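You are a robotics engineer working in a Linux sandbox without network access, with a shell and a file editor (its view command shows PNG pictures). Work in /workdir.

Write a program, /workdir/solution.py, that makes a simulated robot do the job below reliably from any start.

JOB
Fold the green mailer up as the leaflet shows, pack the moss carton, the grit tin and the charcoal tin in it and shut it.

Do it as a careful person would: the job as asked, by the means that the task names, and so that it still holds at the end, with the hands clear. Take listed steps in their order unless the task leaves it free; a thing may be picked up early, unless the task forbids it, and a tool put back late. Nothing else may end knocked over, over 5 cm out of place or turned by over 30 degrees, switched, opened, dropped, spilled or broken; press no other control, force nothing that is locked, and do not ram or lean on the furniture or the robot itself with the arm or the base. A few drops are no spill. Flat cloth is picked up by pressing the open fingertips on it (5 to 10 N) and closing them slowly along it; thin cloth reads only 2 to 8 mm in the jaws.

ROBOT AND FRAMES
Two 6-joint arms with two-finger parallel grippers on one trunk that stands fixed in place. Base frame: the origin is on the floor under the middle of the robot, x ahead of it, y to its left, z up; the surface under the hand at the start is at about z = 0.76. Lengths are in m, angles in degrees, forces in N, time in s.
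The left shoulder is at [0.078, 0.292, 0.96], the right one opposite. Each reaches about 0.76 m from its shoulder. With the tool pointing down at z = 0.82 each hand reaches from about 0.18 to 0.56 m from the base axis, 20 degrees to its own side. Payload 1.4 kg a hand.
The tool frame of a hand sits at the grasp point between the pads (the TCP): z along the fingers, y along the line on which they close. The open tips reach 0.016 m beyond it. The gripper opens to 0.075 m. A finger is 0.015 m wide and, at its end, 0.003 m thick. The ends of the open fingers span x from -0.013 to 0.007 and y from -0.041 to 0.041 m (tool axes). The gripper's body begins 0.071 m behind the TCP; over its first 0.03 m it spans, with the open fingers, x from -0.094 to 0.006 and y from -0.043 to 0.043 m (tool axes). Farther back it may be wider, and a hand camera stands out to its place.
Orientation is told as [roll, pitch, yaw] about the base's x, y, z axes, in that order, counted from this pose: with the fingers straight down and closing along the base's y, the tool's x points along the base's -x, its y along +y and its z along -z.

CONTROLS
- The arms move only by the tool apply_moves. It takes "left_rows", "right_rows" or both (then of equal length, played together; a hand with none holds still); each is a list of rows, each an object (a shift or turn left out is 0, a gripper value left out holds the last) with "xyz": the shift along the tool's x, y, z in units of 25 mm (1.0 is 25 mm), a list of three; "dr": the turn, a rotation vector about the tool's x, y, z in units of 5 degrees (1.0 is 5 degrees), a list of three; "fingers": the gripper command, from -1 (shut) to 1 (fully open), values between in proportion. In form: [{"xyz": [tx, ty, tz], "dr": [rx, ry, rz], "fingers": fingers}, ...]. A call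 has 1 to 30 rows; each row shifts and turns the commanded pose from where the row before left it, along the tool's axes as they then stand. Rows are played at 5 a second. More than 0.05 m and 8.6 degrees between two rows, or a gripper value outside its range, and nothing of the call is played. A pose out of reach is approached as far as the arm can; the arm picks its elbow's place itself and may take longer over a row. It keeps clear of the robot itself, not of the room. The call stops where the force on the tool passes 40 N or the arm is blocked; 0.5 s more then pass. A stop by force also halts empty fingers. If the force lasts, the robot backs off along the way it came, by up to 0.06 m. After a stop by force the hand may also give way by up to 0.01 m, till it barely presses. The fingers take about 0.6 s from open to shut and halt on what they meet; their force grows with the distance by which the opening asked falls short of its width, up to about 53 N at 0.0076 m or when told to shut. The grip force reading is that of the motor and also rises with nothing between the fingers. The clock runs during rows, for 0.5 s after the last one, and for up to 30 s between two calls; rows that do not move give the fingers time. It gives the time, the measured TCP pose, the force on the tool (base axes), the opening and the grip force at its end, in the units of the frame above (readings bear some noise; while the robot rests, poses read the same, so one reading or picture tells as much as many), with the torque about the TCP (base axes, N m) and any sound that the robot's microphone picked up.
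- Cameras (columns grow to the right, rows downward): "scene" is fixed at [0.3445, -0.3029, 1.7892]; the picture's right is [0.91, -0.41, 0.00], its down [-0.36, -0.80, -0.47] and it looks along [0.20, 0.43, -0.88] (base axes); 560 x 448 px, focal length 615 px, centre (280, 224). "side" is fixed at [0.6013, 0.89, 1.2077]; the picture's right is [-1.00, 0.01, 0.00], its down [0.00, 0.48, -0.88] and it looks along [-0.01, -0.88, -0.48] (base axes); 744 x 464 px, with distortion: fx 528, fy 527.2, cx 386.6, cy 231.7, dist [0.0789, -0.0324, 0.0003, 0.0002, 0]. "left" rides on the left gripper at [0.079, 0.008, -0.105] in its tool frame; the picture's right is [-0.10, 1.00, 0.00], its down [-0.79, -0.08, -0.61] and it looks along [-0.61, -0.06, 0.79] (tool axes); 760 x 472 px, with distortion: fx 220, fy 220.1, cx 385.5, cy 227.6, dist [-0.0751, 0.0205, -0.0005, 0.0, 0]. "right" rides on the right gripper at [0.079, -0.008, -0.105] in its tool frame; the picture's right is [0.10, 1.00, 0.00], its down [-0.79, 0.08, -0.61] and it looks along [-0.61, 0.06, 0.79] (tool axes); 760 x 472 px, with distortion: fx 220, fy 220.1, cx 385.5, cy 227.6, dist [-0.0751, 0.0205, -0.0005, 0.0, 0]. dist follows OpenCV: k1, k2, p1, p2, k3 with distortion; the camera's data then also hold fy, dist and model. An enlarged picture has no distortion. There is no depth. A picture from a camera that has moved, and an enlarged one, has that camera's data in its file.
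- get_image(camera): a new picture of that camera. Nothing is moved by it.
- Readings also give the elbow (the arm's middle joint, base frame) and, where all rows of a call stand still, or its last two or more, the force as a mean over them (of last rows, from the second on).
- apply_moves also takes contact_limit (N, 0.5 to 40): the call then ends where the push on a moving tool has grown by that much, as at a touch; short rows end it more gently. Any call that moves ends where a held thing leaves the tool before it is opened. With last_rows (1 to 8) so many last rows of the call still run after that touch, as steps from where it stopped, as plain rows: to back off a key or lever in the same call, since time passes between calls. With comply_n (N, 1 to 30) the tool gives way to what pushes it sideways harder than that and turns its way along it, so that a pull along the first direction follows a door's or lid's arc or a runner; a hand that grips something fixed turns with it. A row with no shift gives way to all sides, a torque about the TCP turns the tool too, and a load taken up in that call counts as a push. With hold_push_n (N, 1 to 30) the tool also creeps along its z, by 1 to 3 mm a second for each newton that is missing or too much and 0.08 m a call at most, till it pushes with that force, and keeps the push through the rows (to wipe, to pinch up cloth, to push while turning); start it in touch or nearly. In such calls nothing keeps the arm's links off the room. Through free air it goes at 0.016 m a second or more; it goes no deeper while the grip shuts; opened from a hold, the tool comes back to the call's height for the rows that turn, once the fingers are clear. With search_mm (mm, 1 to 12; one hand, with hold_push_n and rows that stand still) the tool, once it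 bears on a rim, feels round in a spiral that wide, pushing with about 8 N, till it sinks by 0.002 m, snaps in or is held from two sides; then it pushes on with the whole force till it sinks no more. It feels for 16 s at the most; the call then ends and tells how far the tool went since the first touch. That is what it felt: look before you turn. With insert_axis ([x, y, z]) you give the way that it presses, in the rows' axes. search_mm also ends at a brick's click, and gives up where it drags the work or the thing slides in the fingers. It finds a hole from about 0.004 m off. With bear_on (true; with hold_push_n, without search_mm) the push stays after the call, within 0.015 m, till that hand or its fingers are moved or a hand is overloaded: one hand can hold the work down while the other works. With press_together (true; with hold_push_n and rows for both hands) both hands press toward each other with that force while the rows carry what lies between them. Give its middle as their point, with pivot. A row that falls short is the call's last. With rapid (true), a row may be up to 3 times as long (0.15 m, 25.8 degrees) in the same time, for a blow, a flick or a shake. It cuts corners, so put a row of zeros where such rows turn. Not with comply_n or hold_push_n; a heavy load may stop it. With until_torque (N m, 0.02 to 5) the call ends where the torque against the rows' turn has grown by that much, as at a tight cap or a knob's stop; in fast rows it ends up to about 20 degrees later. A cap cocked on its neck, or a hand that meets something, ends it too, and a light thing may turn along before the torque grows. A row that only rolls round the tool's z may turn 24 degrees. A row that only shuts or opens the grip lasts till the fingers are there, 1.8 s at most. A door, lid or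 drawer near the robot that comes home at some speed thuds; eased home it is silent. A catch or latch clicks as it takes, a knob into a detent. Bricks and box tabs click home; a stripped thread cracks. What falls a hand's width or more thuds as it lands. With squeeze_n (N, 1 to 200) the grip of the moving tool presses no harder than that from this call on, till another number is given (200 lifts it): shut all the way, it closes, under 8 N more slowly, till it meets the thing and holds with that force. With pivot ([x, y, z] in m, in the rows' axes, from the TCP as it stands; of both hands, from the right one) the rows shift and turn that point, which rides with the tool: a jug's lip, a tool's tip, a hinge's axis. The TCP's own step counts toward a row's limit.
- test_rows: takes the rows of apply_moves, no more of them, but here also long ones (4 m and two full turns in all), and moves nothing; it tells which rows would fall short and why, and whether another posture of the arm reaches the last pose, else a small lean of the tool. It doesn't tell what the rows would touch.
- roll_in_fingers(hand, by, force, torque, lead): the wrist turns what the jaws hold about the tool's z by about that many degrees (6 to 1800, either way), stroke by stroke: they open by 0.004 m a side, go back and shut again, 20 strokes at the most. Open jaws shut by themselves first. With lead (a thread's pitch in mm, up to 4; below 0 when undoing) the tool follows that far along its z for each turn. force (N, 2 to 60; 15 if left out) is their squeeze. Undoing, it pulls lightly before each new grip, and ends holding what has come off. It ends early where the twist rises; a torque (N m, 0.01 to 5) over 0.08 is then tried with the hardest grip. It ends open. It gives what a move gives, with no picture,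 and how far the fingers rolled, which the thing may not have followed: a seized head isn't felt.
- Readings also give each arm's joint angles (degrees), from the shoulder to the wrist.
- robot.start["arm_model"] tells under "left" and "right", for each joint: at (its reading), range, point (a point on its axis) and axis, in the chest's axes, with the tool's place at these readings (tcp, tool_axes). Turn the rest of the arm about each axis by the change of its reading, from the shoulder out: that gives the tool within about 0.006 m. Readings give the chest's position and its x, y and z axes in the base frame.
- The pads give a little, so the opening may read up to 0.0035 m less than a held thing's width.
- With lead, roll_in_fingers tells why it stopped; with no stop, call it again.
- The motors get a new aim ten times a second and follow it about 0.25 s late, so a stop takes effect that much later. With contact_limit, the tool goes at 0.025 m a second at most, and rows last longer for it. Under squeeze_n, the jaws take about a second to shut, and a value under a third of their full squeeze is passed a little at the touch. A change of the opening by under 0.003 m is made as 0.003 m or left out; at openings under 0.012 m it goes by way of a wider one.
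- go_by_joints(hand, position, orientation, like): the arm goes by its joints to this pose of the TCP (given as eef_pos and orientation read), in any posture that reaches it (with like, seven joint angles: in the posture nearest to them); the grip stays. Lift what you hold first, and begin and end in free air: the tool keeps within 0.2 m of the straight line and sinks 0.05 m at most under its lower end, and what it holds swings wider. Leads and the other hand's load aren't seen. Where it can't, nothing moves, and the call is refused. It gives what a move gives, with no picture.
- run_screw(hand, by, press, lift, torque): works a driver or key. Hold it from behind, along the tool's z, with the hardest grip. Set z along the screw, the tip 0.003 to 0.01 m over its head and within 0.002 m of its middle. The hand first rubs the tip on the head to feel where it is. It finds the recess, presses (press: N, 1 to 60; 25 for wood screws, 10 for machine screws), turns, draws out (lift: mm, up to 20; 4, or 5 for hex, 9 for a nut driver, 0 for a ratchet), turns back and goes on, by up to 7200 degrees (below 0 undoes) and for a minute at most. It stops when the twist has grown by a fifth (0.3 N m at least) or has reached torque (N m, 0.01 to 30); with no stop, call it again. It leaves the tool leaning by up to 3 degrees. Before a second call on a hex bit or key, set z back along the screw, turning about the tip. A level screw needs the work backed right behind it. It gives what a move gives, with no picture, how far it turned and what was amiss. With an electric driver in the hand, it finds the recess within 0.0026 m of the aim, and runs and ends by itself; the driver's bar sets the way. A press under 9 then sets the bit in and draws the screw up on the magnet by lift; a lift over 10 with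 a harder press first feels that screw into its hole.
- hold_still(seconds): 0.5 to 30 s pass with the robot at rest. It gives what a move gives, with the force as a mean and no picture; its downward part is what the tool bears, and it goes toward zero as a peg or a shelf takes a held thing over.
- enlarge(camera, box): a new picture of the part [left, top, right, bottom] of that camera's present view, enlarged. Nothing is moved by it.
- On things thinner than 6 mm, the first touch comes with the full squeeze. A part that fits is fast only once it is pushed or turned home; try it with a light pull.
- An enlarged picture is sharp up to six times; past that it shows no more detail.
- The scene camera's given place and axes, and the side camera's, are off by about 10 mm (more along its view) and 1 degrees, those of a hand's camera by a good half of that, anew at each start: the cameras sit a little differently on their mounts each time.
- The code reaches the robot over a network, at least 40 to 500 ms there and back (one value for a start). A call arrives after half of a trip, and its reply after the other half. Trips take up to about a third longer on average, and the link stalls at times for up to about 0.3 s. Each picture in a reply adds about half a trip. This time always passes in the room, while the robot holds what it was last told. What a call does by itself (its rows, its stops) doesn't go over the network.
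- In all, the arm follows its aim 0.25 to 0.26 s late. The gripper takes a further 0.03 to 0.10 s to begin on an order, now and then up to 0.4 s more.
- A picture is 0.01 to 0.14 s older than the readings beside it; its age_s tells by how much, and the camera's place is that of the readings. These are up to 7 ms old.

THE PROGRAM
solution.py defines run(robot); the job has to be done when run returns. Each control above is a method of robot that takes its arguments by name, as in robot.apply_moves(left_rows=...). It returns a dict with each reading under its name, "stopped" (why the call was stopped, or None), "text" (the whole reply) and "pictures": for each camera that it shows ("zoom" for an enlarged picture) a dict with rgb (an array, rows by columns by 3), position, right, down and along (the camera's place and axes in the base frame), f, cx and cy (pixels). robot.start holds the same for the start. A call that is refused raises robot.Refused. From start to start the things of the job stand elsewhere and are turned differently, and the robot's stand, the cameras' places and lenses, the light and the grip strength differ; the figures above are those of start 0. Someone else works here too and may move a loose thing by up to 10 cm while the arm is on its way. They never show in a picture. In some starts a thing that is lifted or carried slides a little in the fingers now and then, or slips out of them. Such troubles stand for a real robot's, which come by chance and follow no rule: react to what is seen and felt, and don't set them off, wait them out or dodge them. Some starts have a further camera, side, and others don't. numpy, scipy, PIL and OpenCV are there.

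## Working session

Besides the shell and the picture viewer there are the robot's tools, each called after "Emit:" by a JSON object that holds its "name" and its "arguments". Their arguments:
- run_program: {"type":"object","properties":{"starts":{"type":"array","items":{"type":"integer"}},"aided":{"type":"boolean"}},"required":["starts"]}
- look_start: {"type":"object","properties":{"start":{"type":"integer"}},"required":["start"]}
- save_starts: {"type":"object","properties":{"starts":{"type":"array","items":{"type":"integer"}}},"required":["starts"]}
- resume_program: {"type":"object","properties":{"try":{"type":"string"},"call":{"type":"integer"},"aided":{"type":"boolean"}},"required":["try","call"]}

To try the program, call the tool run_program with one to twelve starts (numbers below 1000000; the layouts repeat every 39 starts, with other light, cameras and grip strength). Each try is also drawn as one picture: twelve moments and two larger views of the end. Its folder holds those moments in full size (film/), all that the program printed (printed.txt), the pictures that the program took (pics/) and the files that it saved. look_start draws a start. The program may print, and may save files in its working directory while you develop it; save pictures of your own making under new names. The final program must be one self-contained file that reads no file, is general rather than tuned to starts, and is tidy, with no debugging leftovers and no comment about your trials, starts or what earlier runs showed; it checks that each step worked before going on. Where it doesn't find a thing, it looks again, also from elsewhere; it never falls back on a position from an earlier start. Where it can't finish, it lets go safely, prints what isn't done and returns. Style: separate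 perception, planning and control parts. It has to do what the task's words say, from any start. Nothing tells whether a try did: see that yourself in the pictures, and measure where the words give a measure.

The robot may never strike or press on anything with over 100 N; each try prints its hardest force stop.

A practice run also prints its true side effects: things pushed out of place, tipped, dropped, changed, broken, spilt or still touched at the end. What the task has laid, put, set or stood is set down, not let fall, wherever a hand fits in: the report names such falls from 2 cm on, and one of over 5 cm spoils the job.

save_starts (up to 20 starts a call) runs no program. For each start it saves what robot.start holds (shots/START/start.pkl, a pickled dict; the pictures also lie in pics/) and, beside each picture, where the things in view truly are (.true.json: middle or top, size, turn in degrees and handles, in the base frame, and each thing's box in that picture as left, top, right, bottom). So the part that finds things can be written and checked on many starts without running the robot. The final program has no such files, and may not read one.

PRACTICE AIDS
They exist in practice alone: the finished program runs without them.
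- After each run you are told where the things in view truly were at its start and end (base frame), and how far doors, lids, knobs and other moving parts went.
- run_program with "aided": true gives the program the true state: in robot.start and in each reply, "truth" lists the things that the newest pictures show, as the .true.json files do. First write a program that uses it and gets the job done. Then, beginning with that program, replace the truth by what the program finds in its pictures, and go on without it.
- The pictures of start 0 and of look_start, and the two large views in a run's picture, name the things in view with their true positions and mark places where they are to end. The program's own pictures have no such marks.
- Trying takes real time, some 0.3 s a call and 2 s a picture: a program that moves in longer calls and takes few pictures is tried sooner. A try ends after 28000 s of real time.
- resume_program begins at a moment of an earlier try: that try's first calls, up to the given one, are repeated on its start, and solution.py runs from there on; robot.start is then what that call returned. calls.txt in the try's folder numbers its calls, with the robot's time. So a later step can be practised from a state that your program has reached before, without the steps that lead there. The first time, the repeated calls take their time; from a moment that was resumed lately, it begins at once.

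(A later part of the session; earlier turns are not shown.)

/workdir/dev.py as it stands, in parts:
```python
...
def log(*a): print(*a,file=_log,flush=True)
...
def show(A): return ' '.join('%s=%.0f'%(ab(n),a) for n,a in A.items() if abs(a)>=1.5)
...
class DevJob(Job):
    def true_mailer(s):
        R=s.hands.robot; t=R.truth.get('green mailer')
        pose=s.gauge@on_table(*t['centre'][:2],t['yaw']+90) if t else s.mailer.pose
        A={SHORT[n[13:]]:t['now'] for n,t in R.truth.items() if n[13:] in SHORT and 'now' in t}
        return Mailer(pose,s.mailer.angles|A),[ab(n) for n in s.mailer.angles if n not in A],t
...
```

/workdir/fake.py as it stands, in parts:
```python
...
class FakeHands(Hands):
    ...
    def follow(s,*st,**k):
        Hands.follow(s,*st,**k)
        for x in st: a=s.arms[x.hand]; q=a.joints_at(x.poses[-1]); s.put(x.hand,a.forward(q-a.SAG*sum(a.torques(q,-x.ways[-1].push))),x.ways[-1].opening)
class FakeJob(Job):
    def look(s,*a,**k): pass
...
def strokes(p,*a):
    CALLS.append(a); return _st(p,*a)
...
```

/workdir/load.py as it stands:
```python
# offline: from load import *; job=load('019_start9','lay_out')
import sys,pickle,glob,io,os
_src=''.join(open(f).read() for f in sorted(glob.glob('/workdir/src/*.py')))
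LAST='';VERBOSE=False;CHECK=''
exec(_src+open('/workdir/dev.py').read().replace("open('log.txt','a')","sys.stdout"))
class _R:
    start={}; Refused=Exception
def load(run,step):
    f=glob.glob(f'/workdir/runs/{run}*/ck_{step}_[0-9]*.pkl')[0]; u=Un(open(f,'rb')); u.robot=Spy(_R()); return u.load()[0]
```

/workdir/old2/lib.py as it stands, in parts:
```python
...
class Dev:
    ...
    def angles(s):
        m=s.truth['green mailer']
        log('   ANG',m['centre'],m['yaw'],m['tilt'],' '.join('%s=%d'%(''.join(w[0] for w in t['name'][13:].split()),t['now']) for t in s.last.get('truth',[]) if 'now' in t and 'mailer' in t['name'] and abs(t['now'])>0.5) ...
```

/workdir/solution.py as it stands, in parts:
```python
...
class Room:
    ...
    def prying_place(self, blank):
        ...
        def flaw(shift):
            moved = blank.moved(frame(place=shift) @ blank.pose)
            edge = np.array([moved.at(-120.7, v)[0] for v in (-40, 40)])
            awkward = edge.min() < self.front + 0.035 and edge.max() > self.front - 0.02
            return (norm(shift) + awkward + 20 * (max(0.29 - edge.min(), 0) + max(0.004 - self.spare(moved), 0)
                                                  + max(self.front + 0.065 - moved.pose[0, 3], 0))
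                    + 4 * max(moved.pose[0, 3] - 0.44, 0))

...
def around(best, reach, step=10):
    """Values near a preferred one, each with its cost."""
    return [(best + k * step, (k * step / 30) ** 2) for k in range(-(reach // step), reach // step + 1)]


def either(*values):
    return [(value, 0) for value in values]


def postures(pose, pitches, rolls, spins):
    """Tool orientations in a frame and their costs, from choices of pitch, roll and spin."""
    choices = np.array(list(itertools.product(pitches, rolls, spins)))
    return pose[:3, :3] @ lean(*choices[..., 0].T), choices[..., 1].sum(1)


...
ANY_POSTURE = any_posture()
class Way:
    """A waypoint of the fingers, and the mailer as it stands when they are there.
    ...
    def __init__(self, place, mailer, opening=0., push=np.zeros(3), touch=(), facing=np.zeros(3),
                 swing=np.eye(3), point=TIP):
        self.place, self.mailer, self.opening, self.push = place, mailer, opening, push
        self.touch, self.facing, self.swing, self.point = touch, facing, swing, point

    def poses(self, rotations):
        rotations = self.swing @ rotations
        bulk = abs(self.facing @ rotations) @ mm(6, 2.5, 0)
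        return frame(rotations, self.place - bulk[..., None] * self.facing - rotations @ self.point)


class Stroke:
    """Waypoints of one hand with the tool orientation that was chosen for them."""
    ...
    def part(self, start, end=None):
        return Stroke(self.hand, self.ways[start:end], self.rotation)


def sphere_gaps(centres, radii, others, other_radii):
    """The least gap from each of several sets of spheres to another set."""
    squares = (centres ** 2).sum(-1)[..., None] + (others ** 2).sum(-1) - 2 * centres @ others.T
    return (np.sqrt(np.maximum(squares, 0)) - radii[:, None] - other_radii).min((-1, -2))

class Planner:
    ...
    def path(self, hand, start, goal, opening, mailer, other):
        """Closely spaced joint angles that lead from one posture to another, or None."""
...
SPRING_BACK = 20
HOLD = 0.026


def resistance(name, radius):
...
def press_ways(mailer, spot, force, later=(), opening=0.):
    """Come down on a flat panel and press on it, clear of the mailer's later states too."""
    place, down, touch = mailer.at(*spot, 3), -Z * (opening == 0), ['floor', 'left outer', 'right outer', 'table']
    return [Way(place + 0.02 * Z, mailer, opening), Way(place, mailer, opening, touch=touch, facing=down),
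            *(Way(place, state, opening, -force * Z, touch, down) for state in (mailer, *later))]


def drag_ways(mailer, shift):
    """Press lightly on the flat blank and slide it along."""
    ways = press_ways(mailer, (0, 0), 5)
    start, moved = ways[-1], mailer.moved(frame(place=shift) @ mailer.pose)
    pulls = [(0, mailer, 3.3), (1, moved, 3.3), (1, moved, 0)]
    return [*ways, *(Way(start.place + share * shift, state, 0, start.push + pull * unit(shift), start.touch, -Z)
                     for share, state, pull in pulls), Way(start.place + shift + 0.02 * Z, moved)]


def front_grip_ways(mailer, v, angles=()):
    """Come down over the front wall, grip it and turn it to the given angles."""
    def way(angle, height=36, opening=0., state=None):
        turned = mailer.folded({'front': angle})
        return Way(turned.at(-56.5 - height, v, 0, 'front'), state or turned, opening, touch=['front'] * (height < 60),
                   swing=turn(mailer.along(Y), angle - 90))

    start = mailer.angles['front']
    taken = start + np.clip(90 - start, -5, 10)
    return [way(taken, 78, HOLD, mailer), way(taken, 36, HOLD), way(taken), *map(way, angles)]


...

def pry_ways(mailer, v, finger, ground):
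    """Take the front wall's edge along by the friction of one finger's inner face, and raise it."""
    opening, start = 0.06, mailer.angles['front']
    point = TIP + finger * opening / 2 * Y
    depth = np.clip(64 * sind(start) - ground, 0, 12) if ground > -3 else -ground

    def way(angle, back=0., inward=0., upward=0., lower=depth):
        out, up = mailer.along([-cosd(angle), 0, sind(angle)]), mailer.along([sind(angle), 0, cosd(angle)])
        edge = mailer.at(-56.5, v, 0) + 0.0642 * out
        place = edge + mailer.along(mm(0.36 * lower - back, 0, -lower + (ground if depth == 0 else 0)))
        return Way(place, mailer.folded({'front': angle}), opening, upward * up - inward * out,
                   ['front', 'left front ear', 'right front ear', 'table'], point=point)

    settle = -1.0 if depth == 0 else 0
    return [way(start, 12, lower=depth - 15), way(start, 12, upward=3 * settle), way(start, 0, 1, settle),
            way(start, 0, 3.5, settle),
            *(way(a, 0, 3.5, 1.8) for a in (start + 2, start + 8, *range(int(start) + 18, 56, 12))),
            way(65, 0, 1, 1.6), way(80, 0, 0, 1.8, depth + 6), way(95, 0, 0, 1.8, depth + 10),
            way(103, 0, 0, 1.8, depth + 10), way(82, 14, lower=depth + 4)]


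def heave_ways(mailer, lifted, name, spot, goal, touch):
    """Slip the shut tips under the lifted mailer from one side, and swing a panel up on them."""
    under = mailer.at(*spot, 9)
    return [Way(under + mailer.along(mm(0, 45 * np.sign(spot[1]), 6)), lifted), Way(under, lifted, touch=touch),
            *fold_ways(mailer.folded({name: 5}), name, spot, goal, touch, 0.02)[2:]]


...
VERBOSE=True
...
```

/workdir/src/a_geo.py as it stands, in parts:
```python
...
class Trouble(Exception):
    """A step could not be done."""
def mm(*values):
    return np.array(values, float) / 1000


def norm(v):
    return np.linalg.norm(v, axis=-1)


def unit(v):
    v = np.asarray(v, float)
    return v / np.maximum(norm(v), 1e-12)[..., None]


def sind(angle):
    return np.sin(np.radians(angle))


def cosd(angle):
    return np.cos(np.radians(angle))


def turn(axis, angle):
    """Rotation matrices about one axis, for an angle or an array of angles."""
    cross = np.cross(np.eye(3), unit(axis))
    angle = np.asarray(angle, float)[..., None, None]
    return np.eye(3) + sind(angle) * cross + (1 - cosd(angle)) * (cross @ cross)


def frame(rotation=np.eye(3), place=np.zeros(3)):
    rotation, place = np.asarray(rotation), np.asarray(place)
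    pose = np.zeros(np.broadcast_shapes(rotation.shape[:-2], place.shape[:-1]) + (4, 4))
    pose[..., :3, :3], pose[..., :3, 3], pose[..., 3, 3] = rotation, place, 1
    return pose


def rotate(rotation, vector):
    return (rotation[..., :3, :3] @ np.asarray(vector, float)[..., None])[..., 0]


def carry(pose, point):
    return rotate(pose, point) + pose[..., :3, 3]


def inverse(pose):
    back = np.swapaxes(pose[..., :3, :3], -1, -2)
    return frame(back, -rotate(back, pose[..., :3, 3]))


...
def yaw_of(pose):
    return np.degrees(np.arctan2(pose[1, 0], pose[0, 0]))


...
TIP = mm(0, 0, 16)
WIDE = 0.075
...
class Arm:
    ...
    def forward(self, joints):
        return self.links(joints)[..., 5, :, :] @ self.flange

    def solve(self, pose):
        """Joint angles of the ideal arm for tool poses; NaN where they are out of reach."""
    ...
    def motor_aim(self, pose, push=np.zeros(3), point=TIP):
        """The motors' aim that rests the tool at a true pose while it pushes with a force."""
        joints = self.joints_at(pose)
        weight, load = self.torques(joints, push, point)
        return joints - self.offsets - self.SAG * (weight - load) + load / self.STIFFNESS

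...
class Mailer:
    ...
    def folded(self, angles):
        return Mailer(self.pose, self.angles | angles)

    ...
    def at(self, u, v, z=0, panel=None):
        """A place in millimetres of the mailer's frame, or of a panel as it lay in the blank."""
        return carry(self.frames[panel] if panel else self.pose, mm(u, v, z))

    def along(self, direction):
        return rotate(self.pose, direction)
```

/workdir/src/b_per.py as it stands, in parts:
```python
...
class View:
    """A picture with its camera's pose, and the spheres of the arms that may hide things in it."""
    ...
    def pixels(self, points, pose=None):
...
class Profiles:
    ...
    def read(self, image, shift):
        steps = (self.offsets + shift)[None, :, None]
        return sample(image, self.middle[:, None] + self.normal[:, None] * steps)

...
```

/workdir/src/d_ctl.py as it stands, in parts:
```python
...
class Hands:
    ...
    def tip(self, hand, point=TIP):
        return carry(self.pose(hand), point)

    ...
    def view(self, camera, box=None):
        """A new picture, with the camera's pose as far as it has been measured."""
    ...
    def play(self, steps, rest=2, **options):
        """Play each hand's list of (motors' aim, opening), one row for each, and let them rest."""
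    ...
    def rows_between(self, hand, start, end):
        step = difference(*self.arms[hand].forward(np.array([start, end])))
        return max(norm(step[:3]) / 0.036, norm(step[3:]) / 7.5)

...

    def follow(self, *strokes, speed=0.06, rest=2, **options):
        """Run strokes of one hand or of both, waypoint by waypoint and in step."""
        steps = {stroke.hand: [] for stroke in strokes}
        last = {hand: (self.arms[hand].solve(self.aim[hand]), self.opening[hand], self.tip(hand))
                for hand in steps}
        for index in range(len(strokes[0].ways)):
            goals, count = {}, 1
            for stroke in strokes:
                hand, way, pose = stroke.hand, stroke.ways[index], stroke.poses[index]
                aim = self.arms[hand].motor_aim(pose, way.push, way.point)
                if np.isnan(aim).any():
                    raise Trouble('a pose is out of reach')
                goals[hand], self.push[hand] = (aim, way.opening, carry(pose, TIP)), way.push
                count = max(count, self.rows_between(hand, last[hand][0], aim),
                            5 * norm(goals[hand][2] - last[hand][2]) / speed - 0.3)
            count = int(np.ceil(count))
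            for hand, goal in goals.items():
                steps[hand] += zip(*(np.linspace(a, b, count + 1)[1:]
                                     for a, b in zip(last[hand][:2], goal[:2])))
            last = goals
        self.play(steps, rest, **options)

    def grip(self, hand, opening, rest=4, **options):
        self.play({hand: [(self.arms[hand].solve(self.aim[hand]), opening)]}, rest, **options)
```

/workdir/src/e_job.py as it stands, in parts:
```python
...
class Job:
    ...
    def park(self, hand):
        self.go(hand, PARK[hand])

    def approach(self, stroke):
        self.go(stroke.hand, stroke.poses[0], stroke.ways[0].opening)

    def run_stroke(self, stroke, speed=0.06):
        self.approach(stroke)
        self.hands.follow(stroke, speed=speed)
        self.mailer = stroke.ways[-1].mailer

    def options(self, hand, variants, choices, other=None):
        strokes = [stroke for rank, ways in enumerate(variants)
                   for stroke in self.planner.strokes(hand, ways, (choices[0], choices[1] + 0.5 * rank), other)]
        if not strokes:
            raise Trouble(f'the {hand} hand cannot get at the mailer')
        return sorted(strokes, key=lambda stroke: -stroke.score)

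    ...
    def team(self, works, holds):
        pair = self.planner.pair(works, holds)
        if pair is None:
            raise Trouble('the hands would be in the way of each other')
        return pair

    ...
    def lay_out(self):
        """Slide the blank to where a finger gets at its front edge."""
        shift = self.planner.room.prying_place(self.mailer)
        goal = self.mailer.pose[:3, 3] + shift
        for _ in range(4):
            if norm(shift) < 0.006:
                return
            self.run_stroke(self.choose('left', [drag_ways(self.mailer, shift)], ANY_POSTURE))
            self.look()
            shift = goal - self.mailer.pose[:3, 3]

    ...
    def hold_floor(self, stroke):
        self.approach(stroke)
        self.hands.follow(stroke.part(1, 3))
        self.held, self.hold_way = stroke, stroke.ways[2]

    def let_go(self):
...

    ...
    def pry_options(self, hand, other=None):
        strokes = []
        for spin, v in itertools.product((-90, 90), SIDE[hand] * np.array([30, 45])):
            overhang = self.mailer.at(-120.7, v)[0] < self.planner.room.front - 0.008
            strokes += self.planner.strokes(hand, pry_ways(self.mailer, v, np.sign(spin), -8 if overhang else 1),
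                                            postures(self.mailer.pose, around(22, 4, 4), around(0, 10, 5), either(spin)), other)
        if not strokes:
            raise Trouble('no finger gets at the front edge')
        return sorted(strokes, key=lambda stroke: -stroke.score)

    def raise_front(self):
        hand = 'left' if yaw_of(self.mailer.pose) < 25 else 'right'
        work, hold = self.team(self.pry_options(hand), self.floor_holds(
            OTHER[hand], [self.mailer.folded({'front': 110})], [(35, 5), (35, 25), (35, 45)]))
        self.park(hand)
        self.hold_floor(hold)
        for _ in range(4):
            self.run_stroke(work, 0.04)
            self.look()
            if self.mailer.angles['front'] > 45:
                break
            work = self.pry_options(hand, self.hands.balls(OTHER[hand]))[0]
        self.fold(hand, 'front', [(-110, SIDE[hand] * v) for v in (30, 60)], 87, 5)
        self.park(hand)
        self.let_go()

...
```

```bash
cd /workdir && export OMP_NUM_THREADS=1 && mv exp.py old2/exp1.py && python3 - <<'EOF'
import re
p='src/c_plan.py'; s=open(p).read()
i=s.index('def drag_ways'); j=s.index('def front_grip_ways')
s=s[:i]+'''def drag_ways(mailer, shift):
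    """Press on the flat blank and slide it along, against its friction on the table."""
    ways = press_ways(mailer, (0, 0), 10)
    start, moved = ways[-1], mailer.moved(frame(place=shift) @ mailer.pose)
    pulls = [(0, mailer, 5), (1, moved, 5), (1, moved, 0)]
    return [*ways, *(Way(start.place + share * shift, state, 0, start.push + pull * unit(shift), start.touch, -Z)
                     for share, state, pull in pulls), Way(start.place + shift + 0.02 * Z, moved)]


'''+s[j:]
i=s.index('def pry_ways'); j=s.index('def heave_ways')
s=s[:i]+'''def pry_ways(mailer, v, finger, overhang):
    """Take the front wall's edge along by the friction of one finger's inner face, and raise it."""
    opening, start = 0.055, max(mailer.angles['front'], 0)
    point = TIP + finger * opening / 2 * Y
    depth = 8 if overhang else np.clip(64 * sind(start) - 3, 0, 12)

    def way(angle, back=0., inward=0., upward=0., lower=depth):
        out, up = mailer.along([-cosd(angle), 0, sind(angle)]), mailer.along([sind(angle), 0, cosd(angle)])
        place = mailer.at(-56.5, v, 0) + 0.0642 * out + mailer.along(mm(0.3 * lower - back, 0, -lower))
        return Way(place, mailer.folded({'front': angle}), opening, upward * up - inward * out,
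                   ['front', 'left front ear', 'right front ear', 'table'], point=point)

    settle, back = (-1.0, 7) if depth == 0 else (0, 12)
    return [way(start, back, lower=depth - 15), way(start, back, upward=2 * settle), way(start, 0, 1.5, settle),
            way(start, 0, 4, settle),
            *(way(a, 0, 4, 2) for a in (start + 2, start + 8, *range(int(start) + 18, 56, 12))),
            way(65, 0, 1, 2), way(80, 0, 0, 2, depth + 6), way(95, 0, 0, 2, depth + 10),
            way(103, 0, 0, 2, depth + 10), way(82, 14, lower=depth + 4)]


'''+s[j:]
s=s.replace('''        return Stroke(self.hand, self.ways[start:end], self.rotation)
''','''        return Stroke(self.hand, self.ways[start:end], self.rotation)

    def shifted(self, shift):
        stroke = self.part(0)
        stroke.poses = frame(place=shift) @ self.poses
        return stroke
''')
s=s.replace("awkward = edge.min() < self.front + 0.035 and edge.max() > self.front - 0.02","awkward = edge.min() < self.front + 0.035 and edge.max() > self.front - 0.022")
open(p,'w').write(s)
p='src/e_job.py'; s=open(p).read()
s=s.replace('''            if norm(shift) < 0.006:''','''            if norm(shift) < 0.009:''')
s=s.replace('''pry_ways(self.mailer, v, np.sign(spin), -8 if overhang else 1),
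                                            postures(self.mailer.pose, around(22, 4, 4), around''','''pry_ways(self.mailer, v, np.sign(spin), overhang),
                                            postures(self.mailer.pose, around(22 if overhang else 14, 4, 4), around''')
s=s.replace('''[(35, 5), (35, 25), (35, 45)]))''','''[(u, v) for u in (-10, 8) for v in (60, 35, 10)]))''')
s=s.replace('''            self.run_stroke(work, 0.04)
            self.look()
''','''            self.pry(work)
            self.look()
''')
s=s.replace('''    def raise_front(self):''','''    def pry(self, stroke):
        self.approach(stroke)
        self.hands.follow(stroke.part(0, 2), speed=0.02)
        landed = stroke.ways[1]
        height = (self.hands.tip(stroke.hand, landed.point) - landed.place) @ Z if landed.push.any() else 0
        self.hands.follow(stroke.part(2, 4).shifted(height * Z), speed=0.02)
        self.hands.follow(stroke.part(4).shifted(height * Z), speed=0.04)
        self.mailer = stroke.ways[-1].mailer

    def raise_front(self):''')
open(p,'w').write(s)
EOF
(python3 fake.py 0,1,2,3,4,5,6,7,8,9,10,11,12 > f1.txt & python3 fake.py 13,14,15,16,17,18,19,20,21,22,23,24 > f2.txt; wait); cat f1.txt f2.txt | sed 's/survey [0-9/s]* //; s/\/[0-9]*s//g' | cut -c1-250
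```

```text
0 [431. 220.] 157s lay_out 17 raise_front 10 set_out 12 raise_back 5 finish_back 8 left_ears 1 right_ears 1 right_side FAILED the right hand cannot get at the mailer @['right_side', 'raise_side', 'choose', 'options']
1 [400.  40.] 155s lay_out 12 raise_front 14 set_out 13 raise_back 5 finish_back 8 left_ears 1 right_ears 1 right_side FAILED the right hand cannot get at the mailer @['right_side', 'raise_side', 'choose', 'options']
2 [410.  50.] 189s lay_out 16 raise_front 14 set_out 13 raise_back 5 finish_back 8 left_ears 1 right_ears 1 right_side 2 right_over -2
3 [410. 170.] 194s lay_out 21 raise_front 14 set_out 13 raise_back 5 finish_back 8 left_ears 1 right_ears 1 right_side 0 right_over -2
4 [410.  30.] 188s lay_out 17 raise_front 14 set_out 13 raise_back 5 finish_back 8 left_ears 2 right_ears 1 right_side -0 right_over -2
5 [423. 237.] 13s lay_out 21 raise_front FAILED no finger gets at the front edge @['raise_front', 'pry_options']
6 [417. 257.] 13s lay_out 21 raise_front FAILED no finger gets at the front edge @['raise_front', 'pry_options']
7 [410.  90.] 187s lay_out 99 raise_front 8 set_out 4 raise_back 5 finish_back 8 left_ears 1 right_ears 1 right_side 3 right_over -2
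8 [410.  25.] 189s lay_out 11 raise_front 14 set_out 13 raise_back 5 finish_back 8 left_ears 2 right_ears 1 right_side 2 right_over -2
9 [410. 105.] 192s lay_out 21 raise_front 9 set_out 13 raise_back 5 finish_back 8 left_ears 1 right_ears 1 right_side 2 right_over -2
10 [410.  85.] 154s lay_out 21 raise_front 10 set_out 13 raise_back 5 finish_back 8 left_ears 1 right_ears 1 right_side FAILED the right hand cannot get at the mailer @['right_side', 'raise_side', 'choose', 'options']
11 [410. 190.] 58s lay_out 21 raise_front 10 set_out 13 raise_back FAILED the left hand cannot get at the mailer @['raise_back', 'options']
12 [410. 135.] 158s lay_out 21 raise_front 1 set_out 5 raise_back 5 finish_back 8 left_ears 1 right_ears 1 right_side FAILED the right hand cannot get at the mailer @['right_side', 'raise_side', 'choose', 'options']
13 [410. 195.] 193s lay_out 21 raise_front 13 set_out 10 raise_back 5 finish_back 8 left_ears 1 right_ears 1 right_side 4 right_over -2
14 [410.   5.] 190s lay_out 18 raise_front 12 set_out 13 raise_back 5 finish_back 8 left_ears 1 right_ears 1 right_side 5 right_over -2
15 [396. 220.] 195s lay_out 20 raise_front 8 set_out 7 raise_back 5 finish_back 8 left_ears 1 right_ears 1 right_side 2 right_over -2
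16 [443. 254.] 11s lay_out 21 raise_front FAILED no finger gets at the front edge @['raise_front', 'pry_options']
17 [410. 215.] 187s lay_out 99 raise_front 2 set_out 7 raise_back 3 finish_back 8 left_ears 1 right_ears 1 right_side -0 right_over -2
18 [410.  65.] 155s lay_out 21 raise_front 9 set_out 13 raise_back 5 finish_back 8 left_ears 1 right_ears 1 right_side FAILED the right hand cannot get at the mailer @['right_side', 'raise_side', 'choose', 'options']
19 [410.  35.] 152s lay_out 18 raise_front 14 set_out 13 raise_back 5 finish_back 8 left_ears 1 right_ears 1 right_side FAILED the right hand cannot get at the mailer @['right_side', 'raise_side', 'choose', 'options']
20 [410.  85.] 192s lay_out 21 raise_front 14 set_out 13 raise_back 5 finish_back 8 left_ears 1 right_ears 1 right_side 6 right_over -2
21 [392.  85.] 193s lay_out 21 raise_front 11 set_out 13 raise_back 5 finish_back 8 left_ears 1 right_ears 1 right_side 2 right_over -2
22 [410.  75.] 192s lay_out 21 raise_front 14 set_out 13 raise_back 5 finish_back 8 left_ears 1 right_ears 1 right_side 6 right_over -2
23 [410. 230.] 195s lay_out 21 raise_front 6 set_out 6 raise_back 2 finish_back 8 left_ears 1 right_ears 1 right_side 2 right_over -2
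24 [410. 200.] 194s lay_out 21 raise_front 10 set_out 9 raise_back 5 finish_back 8 left_ears 1 right_ears 1 right_side 4 right_over -2
```

```bash
cd /workdir && ./mk right_over
```

```text
(no output)
```

Emit:
{"name": "run_program", "arguments": {"starts": [9,22], "aided": true}}

```text
start 9: the program ran to its end; ended at 65 s after 36 calls; force stops 1, the hardest at 40 N; side effects: none; picture: runs/022_start9/film.png
truly, at the start (base frame, m): green mailer middle [0.448, 0.122, 0.721], turned -91.0 degrees; moss carton middle [0.462, -0.236, 0.736], turned 67.0 degrees; green mailer inside top [0.452, 0.122, 0.723], turned -91.0 degrees; grit tin middle [0.385, -0.208, 0.735], turned 75.0 degrees; charcoal tin middle [0.539, -0.264, 0.736], turned 74.0 degrees; green mailer right front ear middle [0.358, 0.009, 0.721], turned to -0.0 degrees (shut 90.0, open 0.0); green mailer front wall middle [0.359, 0.124, 0.721], turned to 0.0 degrees (shut 90.0, open 0.0); green mailer right outer wall middle [0.445, -0.004, 0.721], turned to -0.0 degrees (shut 90.0, open 0.0); green mailer right wall top middle [0.445, -0.039, 0.721], turned to 0.0 degrees (shut 90.0, open 0.0); green mailer right inner wall middle [0.444, -0.075, 0.721], turned to 0.0 degrees (shut 90.0, open 0.0); green mailer left front ear middle [0.363, 0.239, 0.721], turned to -0.0 degrees (shut 90.0, open 0.0); green mailer right back ear middle [0.533, 0.005, 0.721], turned to 0.0 degrees (shut 90.0, open 0.0); green mailer back wall middle [0.537, 0.12, 0.721], turned to -0.0 degrees (shut 90.0, open 0.0); green mailer left outer wall middle [0.451, 0.248, 0.721], turned to -0.0 degrees (shut 90.0, open 0.0); green mailer left wall top middle [0.452, 0.284, 0.721],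 turned to 0.0 degrees (shut 90.0, open 0.0); goods tray middle [0.462, -0.236, 0.725], turned 70.0 degrees
truly, at the end (base frame, m): green mailer middle [0.448, 0.122, 0.721], turned -91.0 degrees; moss carton middle [0.462, -0.236, 0.736], turned 67.0 degrees; green mailer inside top [0.452, 0.122, 0.723], turned -91.0 degrees; grit tin middle [0.385, -0.208, 0.735], turned 75.0 degrees; charcoal tin middle [0.539, -0.264, 0.736], turned 74.0 degrees; green mailer front wall middle [0.359, 0.124, 0.722], turned to 0.0 degrees (shut 90.0, open 0.0); green mailer back wall middle [0.537, 0.12, 0.721], turned to 0.0 degrees (shut 90.0, open 0.0); green mailer left outer wall middle [0.451, 0.248, 0.722], turned to 0.0 degrees (shut 90.0, open 0.0); green mailer right outer wall middle [0.445, -0.004, 0.722], turned to 0.0 degrees (shut 90.0, open 0.0); green mailer left front ear middle [0.363, 0.239, 0.722], turned to 0.0 degrees (shut 90.0, open 0.0); green mailer left back ear middle [0.538, 0.235, 0.722], turned to 0.0 degrees (shut 90.0, open 0.0); green mailer right front ear middle [0.358, 0.009, 0.722], turned to 0.0 degrees (shut 90.0, open 0.0); green mailer right back ear middle [0.533, 0.005, 0.722], turned to 0.0 degrees (shut 90.0, open 0.0); green mailer left wall top middle [0.452, 0.284, 0.722], turned to -0.0 degrees (shut 90.0, open 0.0); green mailer right wall top middle [0.445, -0.039, 0.722], turned to -0.0 degrees (shut 90.0, open 0.0); green mailer lid middle [0.625, 0.119, 0.721], turned to -0.0 degrees (shut 90.0, open 0.0)
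truly, parts that move: green mailer right front ear turns from 90 (shut) to 0 (open) degrees: -0 at the start, -0 to -0 on the way, 0 at the end; green mailer front wall turns from 90 (shut) to 0 (open) degrees: 0 at the start, 0 to 0 on the way, 0 at the end; green mailer right outer wall turns from 90 (shut) to 0 (open) degrees: -0 at the start, -0 to -0 on the way, 0 at the end; green mailer right wall top turns from 90 (shut) to 0 (open) degrees: 0 at the start, 0 to 0 on the way, -0 at the end; green mailer right inner wall turns from 90 (shut) to 0 (open) degrees: 0 at the start, 0 to 0 on the way, 0 at the end; green mailer left front ear turns from 90 (shut) to 0 (open) degrees: -0 at the start, -0 to -0 on the way, 0 at the end; green mailer right back ear turns from 90 (shut) to 0 (open) degrees: 0 at the start, 0 to 0 on the way, 0 at the end; green mailer back wall turns from 90 (shut) to 0 (open) degrees: -0 at the start, -0 to -0 on the way, 0 at the end

start 22: the program ran to its end; ended at 133 s after 70 calls; force stops 0; side effects: refill is still touched; picture: runs/022_start22/film.png
truly, at the start (base frame, m): green mailer middle [0.377, 0.072, 0.721], turned -94.0 degrees; moss carton middle [0.384, -0.323, 0.736], turned 15.0 degrees; green mailer inside top [0.381, 0.072, 0.723], turned -94.0 degrees; grit tin middle [0.359, -0.245, 0.735], turned 23.0 degrees; charcoal tin middle [0.409, -0.401, 0.736], turned 22.0 degrees; green mailer right front ear middle [0.281, -0.036, 0.721], turned to -0.0 degrees (shut 90.0, open 0.0); green mailer front wall middle [0.288, 0.079, 0.721], turned to 0.0 degrees (shut 90.0, open 0.0); goods tray middle [0.384, -0.323, 0.725], turned 18.0 degrees; green mailer right outer wall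 middle [0.368, -0.054, 0.721], turned to -0.0 degrees (shut 90.0, open 0.0); green mailer right wall top middle [0.365, -0.089, 0.721], turned to 0.0 degrees (shut 90.0, open 0.0); green mailer right inner wall middle [0.362, -0.124, 0.721], turned to 0.0 degrees (shut 90.0, open 0.0); green mailer right back ear middle [0.456, -0.049, 0.721], turned to 0.0 degrees (shut 90.0, open 0.0); green mailer left front ear middle [0.298, 0.193, 0.721], turned to -0.0 degrees (shut 90.0, open 0.0); green mailer back wall middle [0.466, 0.065, 0.721], turned to -0.0 degrees (shut 90.0, open 0.0); green mailer left outer wall middle [0.386, 0.198, 0.721], turned to -0.0 degrees (shut 90.0, open 0.0); green mailer left wall top middle [0.389, 0.234, 0.721], turned to 0.0 degrees (shut 90.0, open 0.0)
truly, at the end (base frame, m): green mailer middle [0.401, 0.07, 0.721], turned -96.0 degrees; moss carton middle [0.384, -0.323, 0.736], turned 15.0 degrees; green mailer inside top [0.405, 0.07, 0.723], turned -96.0 degrees; grit tin middle [0.359, -0.245, 0.735], turned 23.0 degrees; charcoal tin middle [0.409, -0.401, 0.736], turned 22.0 degrees; green mailer right outer wall middle [0.389, -0.055, 0.721], turned to 0.0 degrees (shut 90.0, open 0.0); green mailer right wall top middle [0.386, -0.091, 0.722], turned to -0.0 degrees (shut 90.0, open 0.0); green mailer right front ear middle [0.303, -0.036, 0.722], turned to 0.0 degrees (shut 90.0, open 0.0); green mailer front wall middle [0.313, 0.079, 0.722], turned to 1.2 degrees (shut 90.0, open 0.0); green mailer right back ear middle [0.477, -0.053, 0.722], turned to 0.0 degrees (shut 90.0, open 0.0); green mailer left front ear middle [0.325, 0.193, 0.722], turned to 0.0 degrees (shut 90.0, open 0.0); green mailer back wall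 middle [0.49, 0.062, 0.721], turned to 0.0 degrees (shut 90.0, open 0.0); green mailer right inner wall middle [0.382, -0.126, 0.722], turned to -0.0 degrees (shut 90.0, open 0.0); green mailer left outer wall middle [0.414, 0.196, 0.722], turned to 0.1 degrees (shut 90.0, open 0.0); green mailer left wall top middle [0.417, 0.231, 0.722], turned to -0.0 degrees (shut 90.0, open 0.0); green mailer left back ear middle [0.5, 0.176, 0.722], turned to 0.0 degrees (shut 90.0, open 0.0)
truly, parts that move: green mailer right front ear turns from 90 (shut) to 0 (open) degrees: -0 at the start, -0 to -0 on the way, 0 at the end; green mailer front wall turns from 90 (shut) to 0 (open) degrees: 0 at the start, 0 to 1.2 on the way, 1.2 at the end; green mailer right outer wall turns from 90 (shut) to 0 (open) degrees: -0 at the start, -0 to -0 on the way, 0 at the end; green mailer right wall top turns from 90 (shut) to 0 (open) degrees: 0 at the start, 0 to 0 on the way, -0 at the end; green mailer right inner wall turns from 90 (shut) to 0 (open) degrees: 0 at the start, 0 to 0 on the way, -0 at the end; green mailer right back ear turns from 90 (shut) to 0 (open) degrees: 0 at the start, 0 to 0 on the way, 0 at the end; green mailer left front ear turns from 90 (shut) to 0 (open) degrees: -0 at the start, -0 to -0 on the way, 0 at the end; green mailer back wall turns from 90 (shut) to 0 (open) degrees: -0 at the start, -0 to -0 on the way, 0 at the end
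```

```bash
cd /workdir && ./pr 022_start9; ./pr 022_start22
```

```text
runs/022_start9
== survey 0 0s
misfit 0.51 gauge [ 9. -7.7 0. 0. 0. -1.3] table 0.324 0.474
== lay_out 31 57s
 TXT 33 stopped in row 5 (left hand): the force on the tool passed its limit at 40 N (the readings are from after the stop); the commanded pose is now the measured one
 33 l [ 0. 0. 23.] err [ 40.5 3.5 -20.4] F [ 1. -0.1 0. ] op 0.0
FAILED Bump('stopped in row 5 (left hand): the force on the tool passed its limit at 40 N (the readings are from after the stop); the commanded pose is now the measured one') ['lay_out', 'run_stroke', 'follow', 'follow', 'play']
36 65s LOOK [457. 114.] -2 tilt 0 ?TU,li,lw,ri,rw
runs/022_start22
== survey 0 0s
misfit 0.58 gauge [6.1 6.6 0. 0. 0. 0.4] table 0.228 0.446
== lay_out 31 61s
 33 l [-0. 0. 23.] err [-4.5 0.7 -4.9] F [-0.1 0.1 -0.6] op 0.0
36 71s LOOK [406. 76.] -4 tilt 0 ?TU,li,lw,ri,rw
== raise_front 36 71s
 39 r [-10. -60. 3.] err [ 1.3 -2.5 1.2] F [ 0.6 -1. 16. ] op 0.0
 41 l [-128. 45. 0.] err [-4.9 1.7 1.9] F [-1.5 0.5 5.5] op 54.8
 42 l [-121. 45. 0.] err [27. -9.1 8.6] F [-1.3 0.2 1.7] op 54.8
 43 l [-78. 45. 60.] err [ 1.1 0.7 -0.7] F [ 1.3 -0.2 -0.4] op 54.8
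46 96s LOOK [406. 76.] -4 tilt 0 ?LI,TU,li,lw,rw
 48 l [-128. 45. 0.] err [-5.5 0.8 1. ] F [-2.4 0.8 5.8] op 54.8
 49 l [-121. 45. 0.] err [ 2. -1.1 2.1] F [-2.9 0.7 1.5] op 55.0
 50 l [-78. 45. 60.] err [ 0.4 0.7 -1.1] F [ 0.3 -0.3 0.2] op 54.8
53 108s LOOK [406. 76.] -5 tilt 0 ?LI,TU,li,lw,rw
 55 l [-128. 45. 0.] err [-4.7 0.4 0.8] F [-1. 0.5 4.3] op 54.8
 56 l [-121. 45. 0.] err [ 0.5 -1.9 1.1] F [-4.4 -0.1 -0.1] op 55.0
 57 l [-78. 45. 60.] err [ 0.3 -0.2 -0.7] F [ 1.3 -0.1 -0.8] op 54.8
60 120s LOOK [407. 76.] -5 tilt 0 ?LI,TU,li,lw,rw
 62 l [-128. 45. 0.] err [-4.4 2.2 0.7] F [-1.9 0. 2.1] op 54.8
 63 l [-121. 45. 0.] err [ 0.7 -1.7 0.2] F [-3.3 1.2 0.5] op 55.0
 64 l [-78. 45. 60.] err [ 0.1 1.1 -0.5] F [ 0.7 -0.4 -0.2] op 54.8
67 132s LOOK [408. 76.] -6 tilt 0 ?LI,TU,li,lw,rw
FAILED Trouble('the left hand cannot get at the mailer') ['raise_front', 'fold', 'fold_options', 'options']
70 132s LOOK [408. 76.] -6 tilt 0 ?LI,TU,li,lw,rw
```

```bash
cd /workdir && export OMP_NUM_THREADS=1 && python3 - <<'EOF'
p='src/c_plan.py'; s=open(p).read()
s=s.replace('''                 swing=np.eye(3), point=TIP):
        self.place, self.mailer, self.opening, self.push = place, mailer, opening, push
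        self.touch, self.facing, self.swing, self.point = touch, facing, swing, point
''','''                 swing=np.eye(3), point=TIP, speed=0.08):
        self.place, self.mailer, self.opening, self.push = place, mailer, opening, push
        self.touch, self.facing, self.swing, self.point = touch, facing, swing, point
        self.speed = speed

    def but(self, **changes):
        return Way(**vars(self) | changes)
''')
s=s.replace('''    return [Way(place + 0.02 * Z, mailer, opening), Way(place, mailer, opening, touch=touch, facing=down),
            *(Way(place, state, opening, -force * Z, touch, down) for state in (mailer, *later))]''','''    landed = Way(place, mailer, opening, -2 * Z, touch, down, speed=GENTLE)
    return [Way(place + 0.025 * Z, mailer, opening), landed.but(place=place + 0.005 * Z, push=0 * Z, speed=0.06), landed,
            *(landed.but(mailer=state, push=-force * Z, speed=0.06) for state in (mailer, *later))]''')
s=s.replace('HOLD = 0.026\n','HOLD = 0.026\nGENTLE = 0.022  # m/s at which a tip may meet the table\n')
s=s.replace("'table'], point=point)","'table'], point=point, speed=GENTLE if angle == start and inward == 0 else 0.05)")
open(p,'w').write(s)
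p='src/d_ctl.py'; s=open(p).read()
i=s.index('    def follow'); j=s.index('    def grip')
s=s[:i]+'''    def follow(self, *strokes, rest=2, **options):
        """Run strokes of one hand or of both, waypoint by waypoint and in step."""
        steps = {stroke.hand: [] for stroke in strokes}
        last = {hand: (self.arms[hand].solve(self.aim[hand]), self.opening[hand]) for hand in steps}
        for index in range(len(strokes[0].ways)):
            goals, count = {}, 1
            for stroke in strokes:
                hand, way, arm = stroke.hand, stroke.ways[index], self.arms[stroke.hand]
                aim = arm.motor_aim(stroke.poses[index], way.push, way.point)
                if np.isnan(aim).any():
                    raise Trouble('a pose is out of reach')
                goals[hand], self.push[hand] = (aim, way.opening), way.push
                travel = norm(carry(arm.forward(aim) - arm.forward(last[hand][0]), TIP))
                count = max(count, self.rows_between(hand, last[hand][0], aim), 5 * travel / way.speed - 0.2)
            for hand, goal in goals.items():
                steps[hand] += zip(*(np.linspace(a, b, int(np.ceil(count)) + 1)[1:]
                                     for a, b in zip(last[hand], goal)))
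            last = goals
        self.play(steps, rest, **options)

'''+s[j:]
open(p,'w').write(s)
p='src/e_job.py'; s=open(p).read()
import re
s=re.sub(r', speed=[0-9.a-z]+','',s)
s=s.replace('''        self.hands.follow(stroke.part(1, 3))
        self.held, self.hold_way = stroke, stroke.ways[2]''','''        self.hands.follow(stroke.part(1, 4))
        self.held, self.hold_way = stroke, stroke.ways[3]''')
open(p,'w').write(s)
EOF
cat > exp.py <<'EOF'

def peek(s,tag,hand,point=TIP,B=None):
    R=s.hands.robot; R.truth={}; c=View(s.scene_pic).pixels(s.mailer.at(-40,0,30)); x,y=np.clip(c,[80,64],[480,384]).astype(int).tolist()
    s.hands.view('scene',[x-80,y-64,x+80,y+64]); m,_,t=s.true_mailer(); I=inverse(B if B is not None else s.mailer.pose); r=s.hands.reading
    log(tag,'tip',carry(I,s.hands.tip(hand,point))*1000,'F',rotate(I,np.array(r[hand+'_wrist_force'])),'op %.1f g %.1f'%(r[hand+'_opening']*1000,r[hand+'_gripper_force']),'box',(I@m.pose)[:2,3]*1000,'%.0f'%yaw_of(I@m.pose),show(m.angles))
    return m
def pinch_ways(m,v,finger):
    far=TIP-finger*0.036*Y; touch=['floor','front','table']
    def way(a,z=0,push=16,shift=0,op=0.,speed=.05):
        sw=turn(m.along(Y),a); pt=far+finger*shift*Y/1000
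        return Way(m.at(-50.5,v,3+z)+sw@m.along(mm(-shift,0,0)),m.folded({'front':a}),op,-push*Z,touch,swing=sw,point=pt,speed=speed)
    W=[way(0,25,0,op=WIDE),way(0,5,0,op=WIDE),way(0,0,2,36,WIDE,GENTLE),way(0,0,18,16,WIDE),way(0,0,18,16,WIDE)]
    return W+[way(a,0,16,-9,WIDE) for a in (2,6,12,20,28,36)]
def planA(s):
    m=s.mailer; pt=TIP-0.0375*Y
    def way(angle,back=0,inward=0,upward=0,z=0,speed=.05):
        out,up=m.along([-cosd(angle),0,sind(angle)]),m.along([sind(angle),0,cosd(angle)])
        return Way(m.at(-56.5,30,0)+.0642*out+m.along(mm(-back,0,z)),m.folded({'front':angle}),WIDE,upward*up-inward*out,['front','table'],point=pt,speed=speed)
    W=[way(0,4,z=20),way(0,4,z=5),way(0,4,0,-4,speed=GENTLE),way(0,4,6,-4),way(0,4,6,0),way(2,4,6,1),way(6,4,6,1.5),way(12,4,6,2)]
    return s.team(s.options('left',[W],postures(m.pose,either(8),around(0,15,5),either(-90))),s.options('right',[press_ways(m,(5,v),22) for v in (20,0,-20)],ANY_POSTURE))
def planB(s):
    m=s.mailer
    return s.options('left',[pinch_ways(m,v,-1) for v in (40,)],postures(m.pose,either(2.5),around(0,10,5),either(-90)))[0]
def exp2(s):
    global VERBOSE; VERBOSE=False
    s.park('left'); m=s.mailer; H=s.hands
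    work,hold=planA(s); log('hold',carry(inverse(m.pose),hold.ways[1].place)*1000,hold.rotation[:,2]*10,'work',work.rotation[:,2]*10)
    s.hold_floor(hold); s.approach(work); pt=work.ways[0].point
    H.follow(work.part(0,3)); peek(s,'landed','left',pt); H.view('left',[285,130,485,330])
    H.follow(Stroke('right',[s.hold_way.but(push=-22*Z-12*m.along(X))],hold.rotation),rest=3); peek(s,'pulled','left',pt); peek(s,'  R','right')
    H.follow(Stroke('right',[s.hold_way.but(place=s.hold_way.place-.004*m.along(X),push=-22*Z-5*m.along(X))],hold.rotation))
    for i in range(3,8):
        H.follow(work.part(i,i+1)); peek(s,'A%d'%i,'left',pt)
    H.follow(Stroke('left',[work.ways[-1].but(push=0*Z,place=work.ways[-1].place-.01*m.along(X)),work.ways[0]],work.rotation))
    s.let_go(); s.mailer=peek(s,'A end','left',pt); s.park('right')
    work=planB(s); s.approach(work)
    H.follow(work.part(0,4)); peek(s,'B landed','left',pt)
    H.grip('left',0,8,squeeze_n=8); peek(s,'B shut','left',pt); H.view('left',[235,130,535,330])
    for i in range(5,11):
        H.follow(Stroke('left',[work.ways[i].but(opening=0)],work.rotation)); peek(s,'B%d'%i,'left',pt)
    H.grip('left',WIDE,4,squeeze_n=200); peek(s,'B open','left',pt)
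    H.follow(Stroke('left',[work.ways[-1].but(push=0*Z),work.ways[-1].but(push=0*Z,place=work.ways[-1].place+.03*Z)],work.rotation)); peek(s,'B end','left',pt)
DevJob.exp2=exp2; DevJob.STEPS=['lay_out','exp2']
EOF
cat > /tmp/a.py <<'EOF'
import sys; sys.path.insert(0,'/workdir')
from load import *
exec(open('/workdir/exp.py').read())
s=load('022_start22','lay_out'); w,h=planA(s); print(w.margin,h.margin)
b=planB(s); print(b.margin, [np.round(carry(inverse(s.mailer.pose),carry(p,TIP-.0375*Y))*1000) for p in b.poses])
EOF
python3 /tmp/a.py && ./mk exp2 022_start22 lay_out
```

```text
Traceback (most recent call last):
  File "/tmp/a.py", line 4, in <module>
    s=load('022_start22','lay_out'); w,h=planA(s); print(w.margin,h.margin)
                                         ~~~~~^^^
  File "<string>", line 20, in planA
  File "<string>", line 1191, in team
load.Trouble: the hands would be in the way of each other
```

```bash
cd /workdir && export OMP_NUM_THREADS=1 && sed -i 's/press_ways(m,(5,v),22) for v in (20,0,-20)/press_ways(m,p,22) for p in ((25,10),(25,-10),(10,-25),(10,-45))/' exp.py && python3 /tmp/a.py && ./mk exp2 022_start22 lay_out
```

```text
0.007236329533476627 0.009207874952036729
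0.010123624457269088 [array([-124.,   40.,   25.]), array([-124.,   40.,    5.]), array([-124.,   40.,    1.]), array([-124.,   40.,    0.]), array([-124.,   40.,    0.]), array([-124.,   40.,    2.]), array([-124.,   40.,    7.]), array([-123.,   40.,   15.]), array([-121.,   40.,   25.]), array([-117.,   40.,   34.]), array([-112.,   40.,   43.])]
runs/022_start22/ck_lay_out_36.pkl
```

Emit:
{"name": "resume_program", "arguments": {"try": "022_start22", "call": 36, "aided": true}}

```text
start 22: the program ran to its end; ended at 142 s after 48 calls; force stops 0; side effects: refill is still touched; refill front is still touched; picture: runs/023_start22/film.png
truly, at the start (base frame, m): green mailer middle [0.377, 0.072, 0.721], turned -94.0 degrees; moss carton middle [0.384, -0.323, 0.736], turned 15.0 degrees; green mailer inside top [0.381, 0.072, 0.723], turned -94.0 degrees; grit tin middle [0.359, -0.245, 0.735], turned 23.0 degrees; charcoal tin middle [0.409, -0.401, 0.736], turned 22.0 degrees; green mailer right front ear middle [0.281, -0.036, 0.721], turned to -0.0 degrees (shut 90.0, open 0.0); green mailer front wall middle [0.288, 0.079, 0.721], turned to 0.0 degrees (shut 90.0, open 0.0); goods tray middle [0.384, -0.323, 0.725], turned 18.0 degrees; green mailer right outer wall middle [0.368, -0.054, 0.721], turned to -0.0 degrees (shut 90.0, open 0.0); green mailer right wall top middle [0.365, -0.089, 0.721], turned to 0.0 degrees (shut 90.0, open 0.0); green mailer right inner wall middle [0.362, -0.124, 0.721], turned to 0.0 degrees (shut 90.0, open 0.0); green mailer right back ear middle [0.456, -0.049, 0.721], turned to 0.0 degrees (shut 90.0, open 0.0); green mailer left front ear middle [0.298, 0.193, 0.721], turned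 to -0.0 degrees (shut 90.0, open 0.0); green mailer back wall middle [0.466, 0.065, 0.721], turned to -0.0 degrees (shut 90.0, open 0.0); green mailer left outer wall middle [0.386, 0.198, 0.721], turned to -0.0 degrees (shut 90.0, open 0.0); green mailer left wall top middle [0.389, 0.234, 0.721], turned to 0.0 degrees (shut 90.0, open 0.0)
truly, at the end (base frame, m): green mailer middle [0.39, 0.069, 0.722], turned -95.0 degrees; moss carton middle [0.384, -0.323, 0.736], turned 15.0 degrees; green mailer inside top [0.394, 0.069, 0.723], turned -95.0 degrees; grit tin middle [0.359, -0.245, 0.735], turned 23.0 degrees; charcoal tin middle [0.409, -0.401, 0.736], turned 22.0 degrees; green mailer front wall middle [0.302, 0.076, 0.725], turned to 5.9 degrees (shut 90.0, open 0.0); green mailer left front ear middle [0.312, 0.191, 0.725], turned to 0.0 degrees (shut 90.0, open 0.0); green mailer left outer wall middle [0.4, 0.195, 0.722], turned to 0.1 degrees (shut 90.0, open 0.0); green mailer left wall top middle [0.403, 0.23, 0.722], turned to -0.0 degrees (shut 90.0, open 0.0); green mailer right front ear middle [0.294, -0.038, 0.725], turned to 0.0 degrees (shut 90.0, open 0.0); green mailer back wall middle [0.479, 0.062, 0.722], turned to -0.1 degrees (shut 90.0, open 0.0); green mailer left inner wall middle [0.406, 0.266, 0.722], turned to -0.0 degrees (shut 90.0, open 0.0); green mailer left back ear middle [0.487, 0.177, 0.722], turned to 0.2 degrees (shut 90.0, open 0.0); green mailer right outer wall middle [0.38, -0.057, 0.722], turned to 0.1 degrees (shut 90.0, open 0.0); green mailer right wall top middle [0.377, -0.092, 0.722], turned to -0.0 degrees (shut 90.0, open 0.0); green mailer right back ear middle [0.468, -0.053, 0.722], turned to 0.0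 degrees (shut 90.0, open 0.0)
truly, parts that move: green mailer right front ear turns from 90 (shut) to 0 (open) degrees: -0 at the start, -0 to -0 on the way, 0 at the end; green mailer front wall turns from 90 (shut) to 0 (open) degrees: 0 at the start, 0 to 20.3 on the way, 5.9 at the end; green mailer right outer wall turns from 90 (shut) to 0 (open) degrees: -0 at the start, -0 to 0.2 on the way, 0.1 at the end; green mailer right wall top turns from 90 (shut) to 0 (open) degrees: 0 at the start, 0 to 0 on the way, -0 at the end; green mailer right inner wall turns from 90 (shut) to 0 (open) degrees: 0 at the start, 0 to 0 on the way, -0 at the end; green mailer right back ear turns from 90 (shut) to 0 (open) degrees: 0 at the start, 0 to 0 on the way, 0 at the end; green mailer left front ear turns from 90 (shut) to 0 (open) degrees: -0 at the start, -0 to -0 on the way, 0 at the end; green mailer back wall turns from 90 (shut) to 0 (open) degrees: -0 at the start, -0.1 to 0.1 on the way, -0.1 at the end
```

```bash
cd /workdir && ./pr
```

```text
runs/023_start22
== exp2 36 72s
hold [25. 10. 8.] [-0.9 4.9 -8.7] work [ 1.2 -2.7 -9.6]
landed tip [-126.8 32.1 2.3] F [-1.1 1.3 5.6] op 75.0 g 0.1 box [0. 0.] -0 
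pulled tip [-126.9 32.1 2.3] F [-2.3 1.1 6.4] op 75.0 g 0.1 box [-7. -0.5] -0 
 R tip [16.8 4.2 8.1] F [12.4 -0.9 23.6] op 0.0 g 42.4 box [-7. -0.5] -0 
A3 tip [-127.7 33.5 1.6] F [-5.6 0.1 5.3] op 75.0 g 0.2 box [-7. -0.5] -0 
A4 tip [-128.3 33.6 1.4] F [-5.5 1.3 0.7] op 75.0 g 0.6 box [-7. -0.5] -0 
A5 tip [-128.6 33.8 2. ] F [-6.7 1.4 -0.4] op 75.0 g 0.2 box [-7. -0.5] -0 
A6 tip [-128.2 33.7 4.4] F [-6.3 0.5 -1. ] op 75.0 g 0.1 box [-7. -0.5] -0 FR=3
A7 tip [-128. 33.9 10.1] F [-6.2 0.3 -3.9] op 75.0 g 0.3 box [-7. -0.5] -0 FR=8
A end tip [-127.5 31.2 18.8] F [-0.7 -0.5 -1.2] op 75.0 g 0.1 box [-7. -0.5] -0 
B landed tip [-126.5 39.4 1. ] F [-0.5 0.4 18.3] op 75.0 g 0.1 box [0. 0.] -0 
B shut tip [-125.5 39.4 1. ] F [ 0.5 0.4 17.5] op 68.5 g 6.1 box [-2. -0.1] -0 
B5 tip [-126. 41.3 2.7] F [-0.9 0.5 15.4] op 68.5 g 5.7 box [-2. -0.1] -0 FR=2
B6 tip [-126.2 40.9 7.9] F [ 0.1 -0.4 14.5] op 66.0 g 8.9 box [-1. -0.1] -0 FR=6
B7 tip [-125.4 40.9 15.1] F [-1.7 -0.3 15.7] op 66.0 g 7.6 box [-1. -0.1] -0 FR=12
B8 tip [-123. 40.7 25.2] F [-1.4 1.1 16.1] op 65.5 g 5.6 box [-1. -0.1] -0 FR=20
B9 tip [-118.1 39.4 32. ] F [-2.8 1. 16.2] op 53.5 g 0.1 box [-0.9 -1.1] -0 FR=5
B10 tip [-107. 37.9 31.4] F [-0.9 0.8 12.8] op 22.2 g 0.0 box [-4.8 -2.3] -0 FR=6
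 TXT 81 left hand out of reach, approached as far as the arm can: row 1 (row 1: the arm can't take that pose from this posture; short by 0.0 m and 5.0 degrees)
FAILED Bump('a pose was out of reach') ['exp2', 'grip', 'play']
84 141s LOOK [397. 75.] -5 tilt 0 FR=6 ?LI,TU,lw,ri,rw
```

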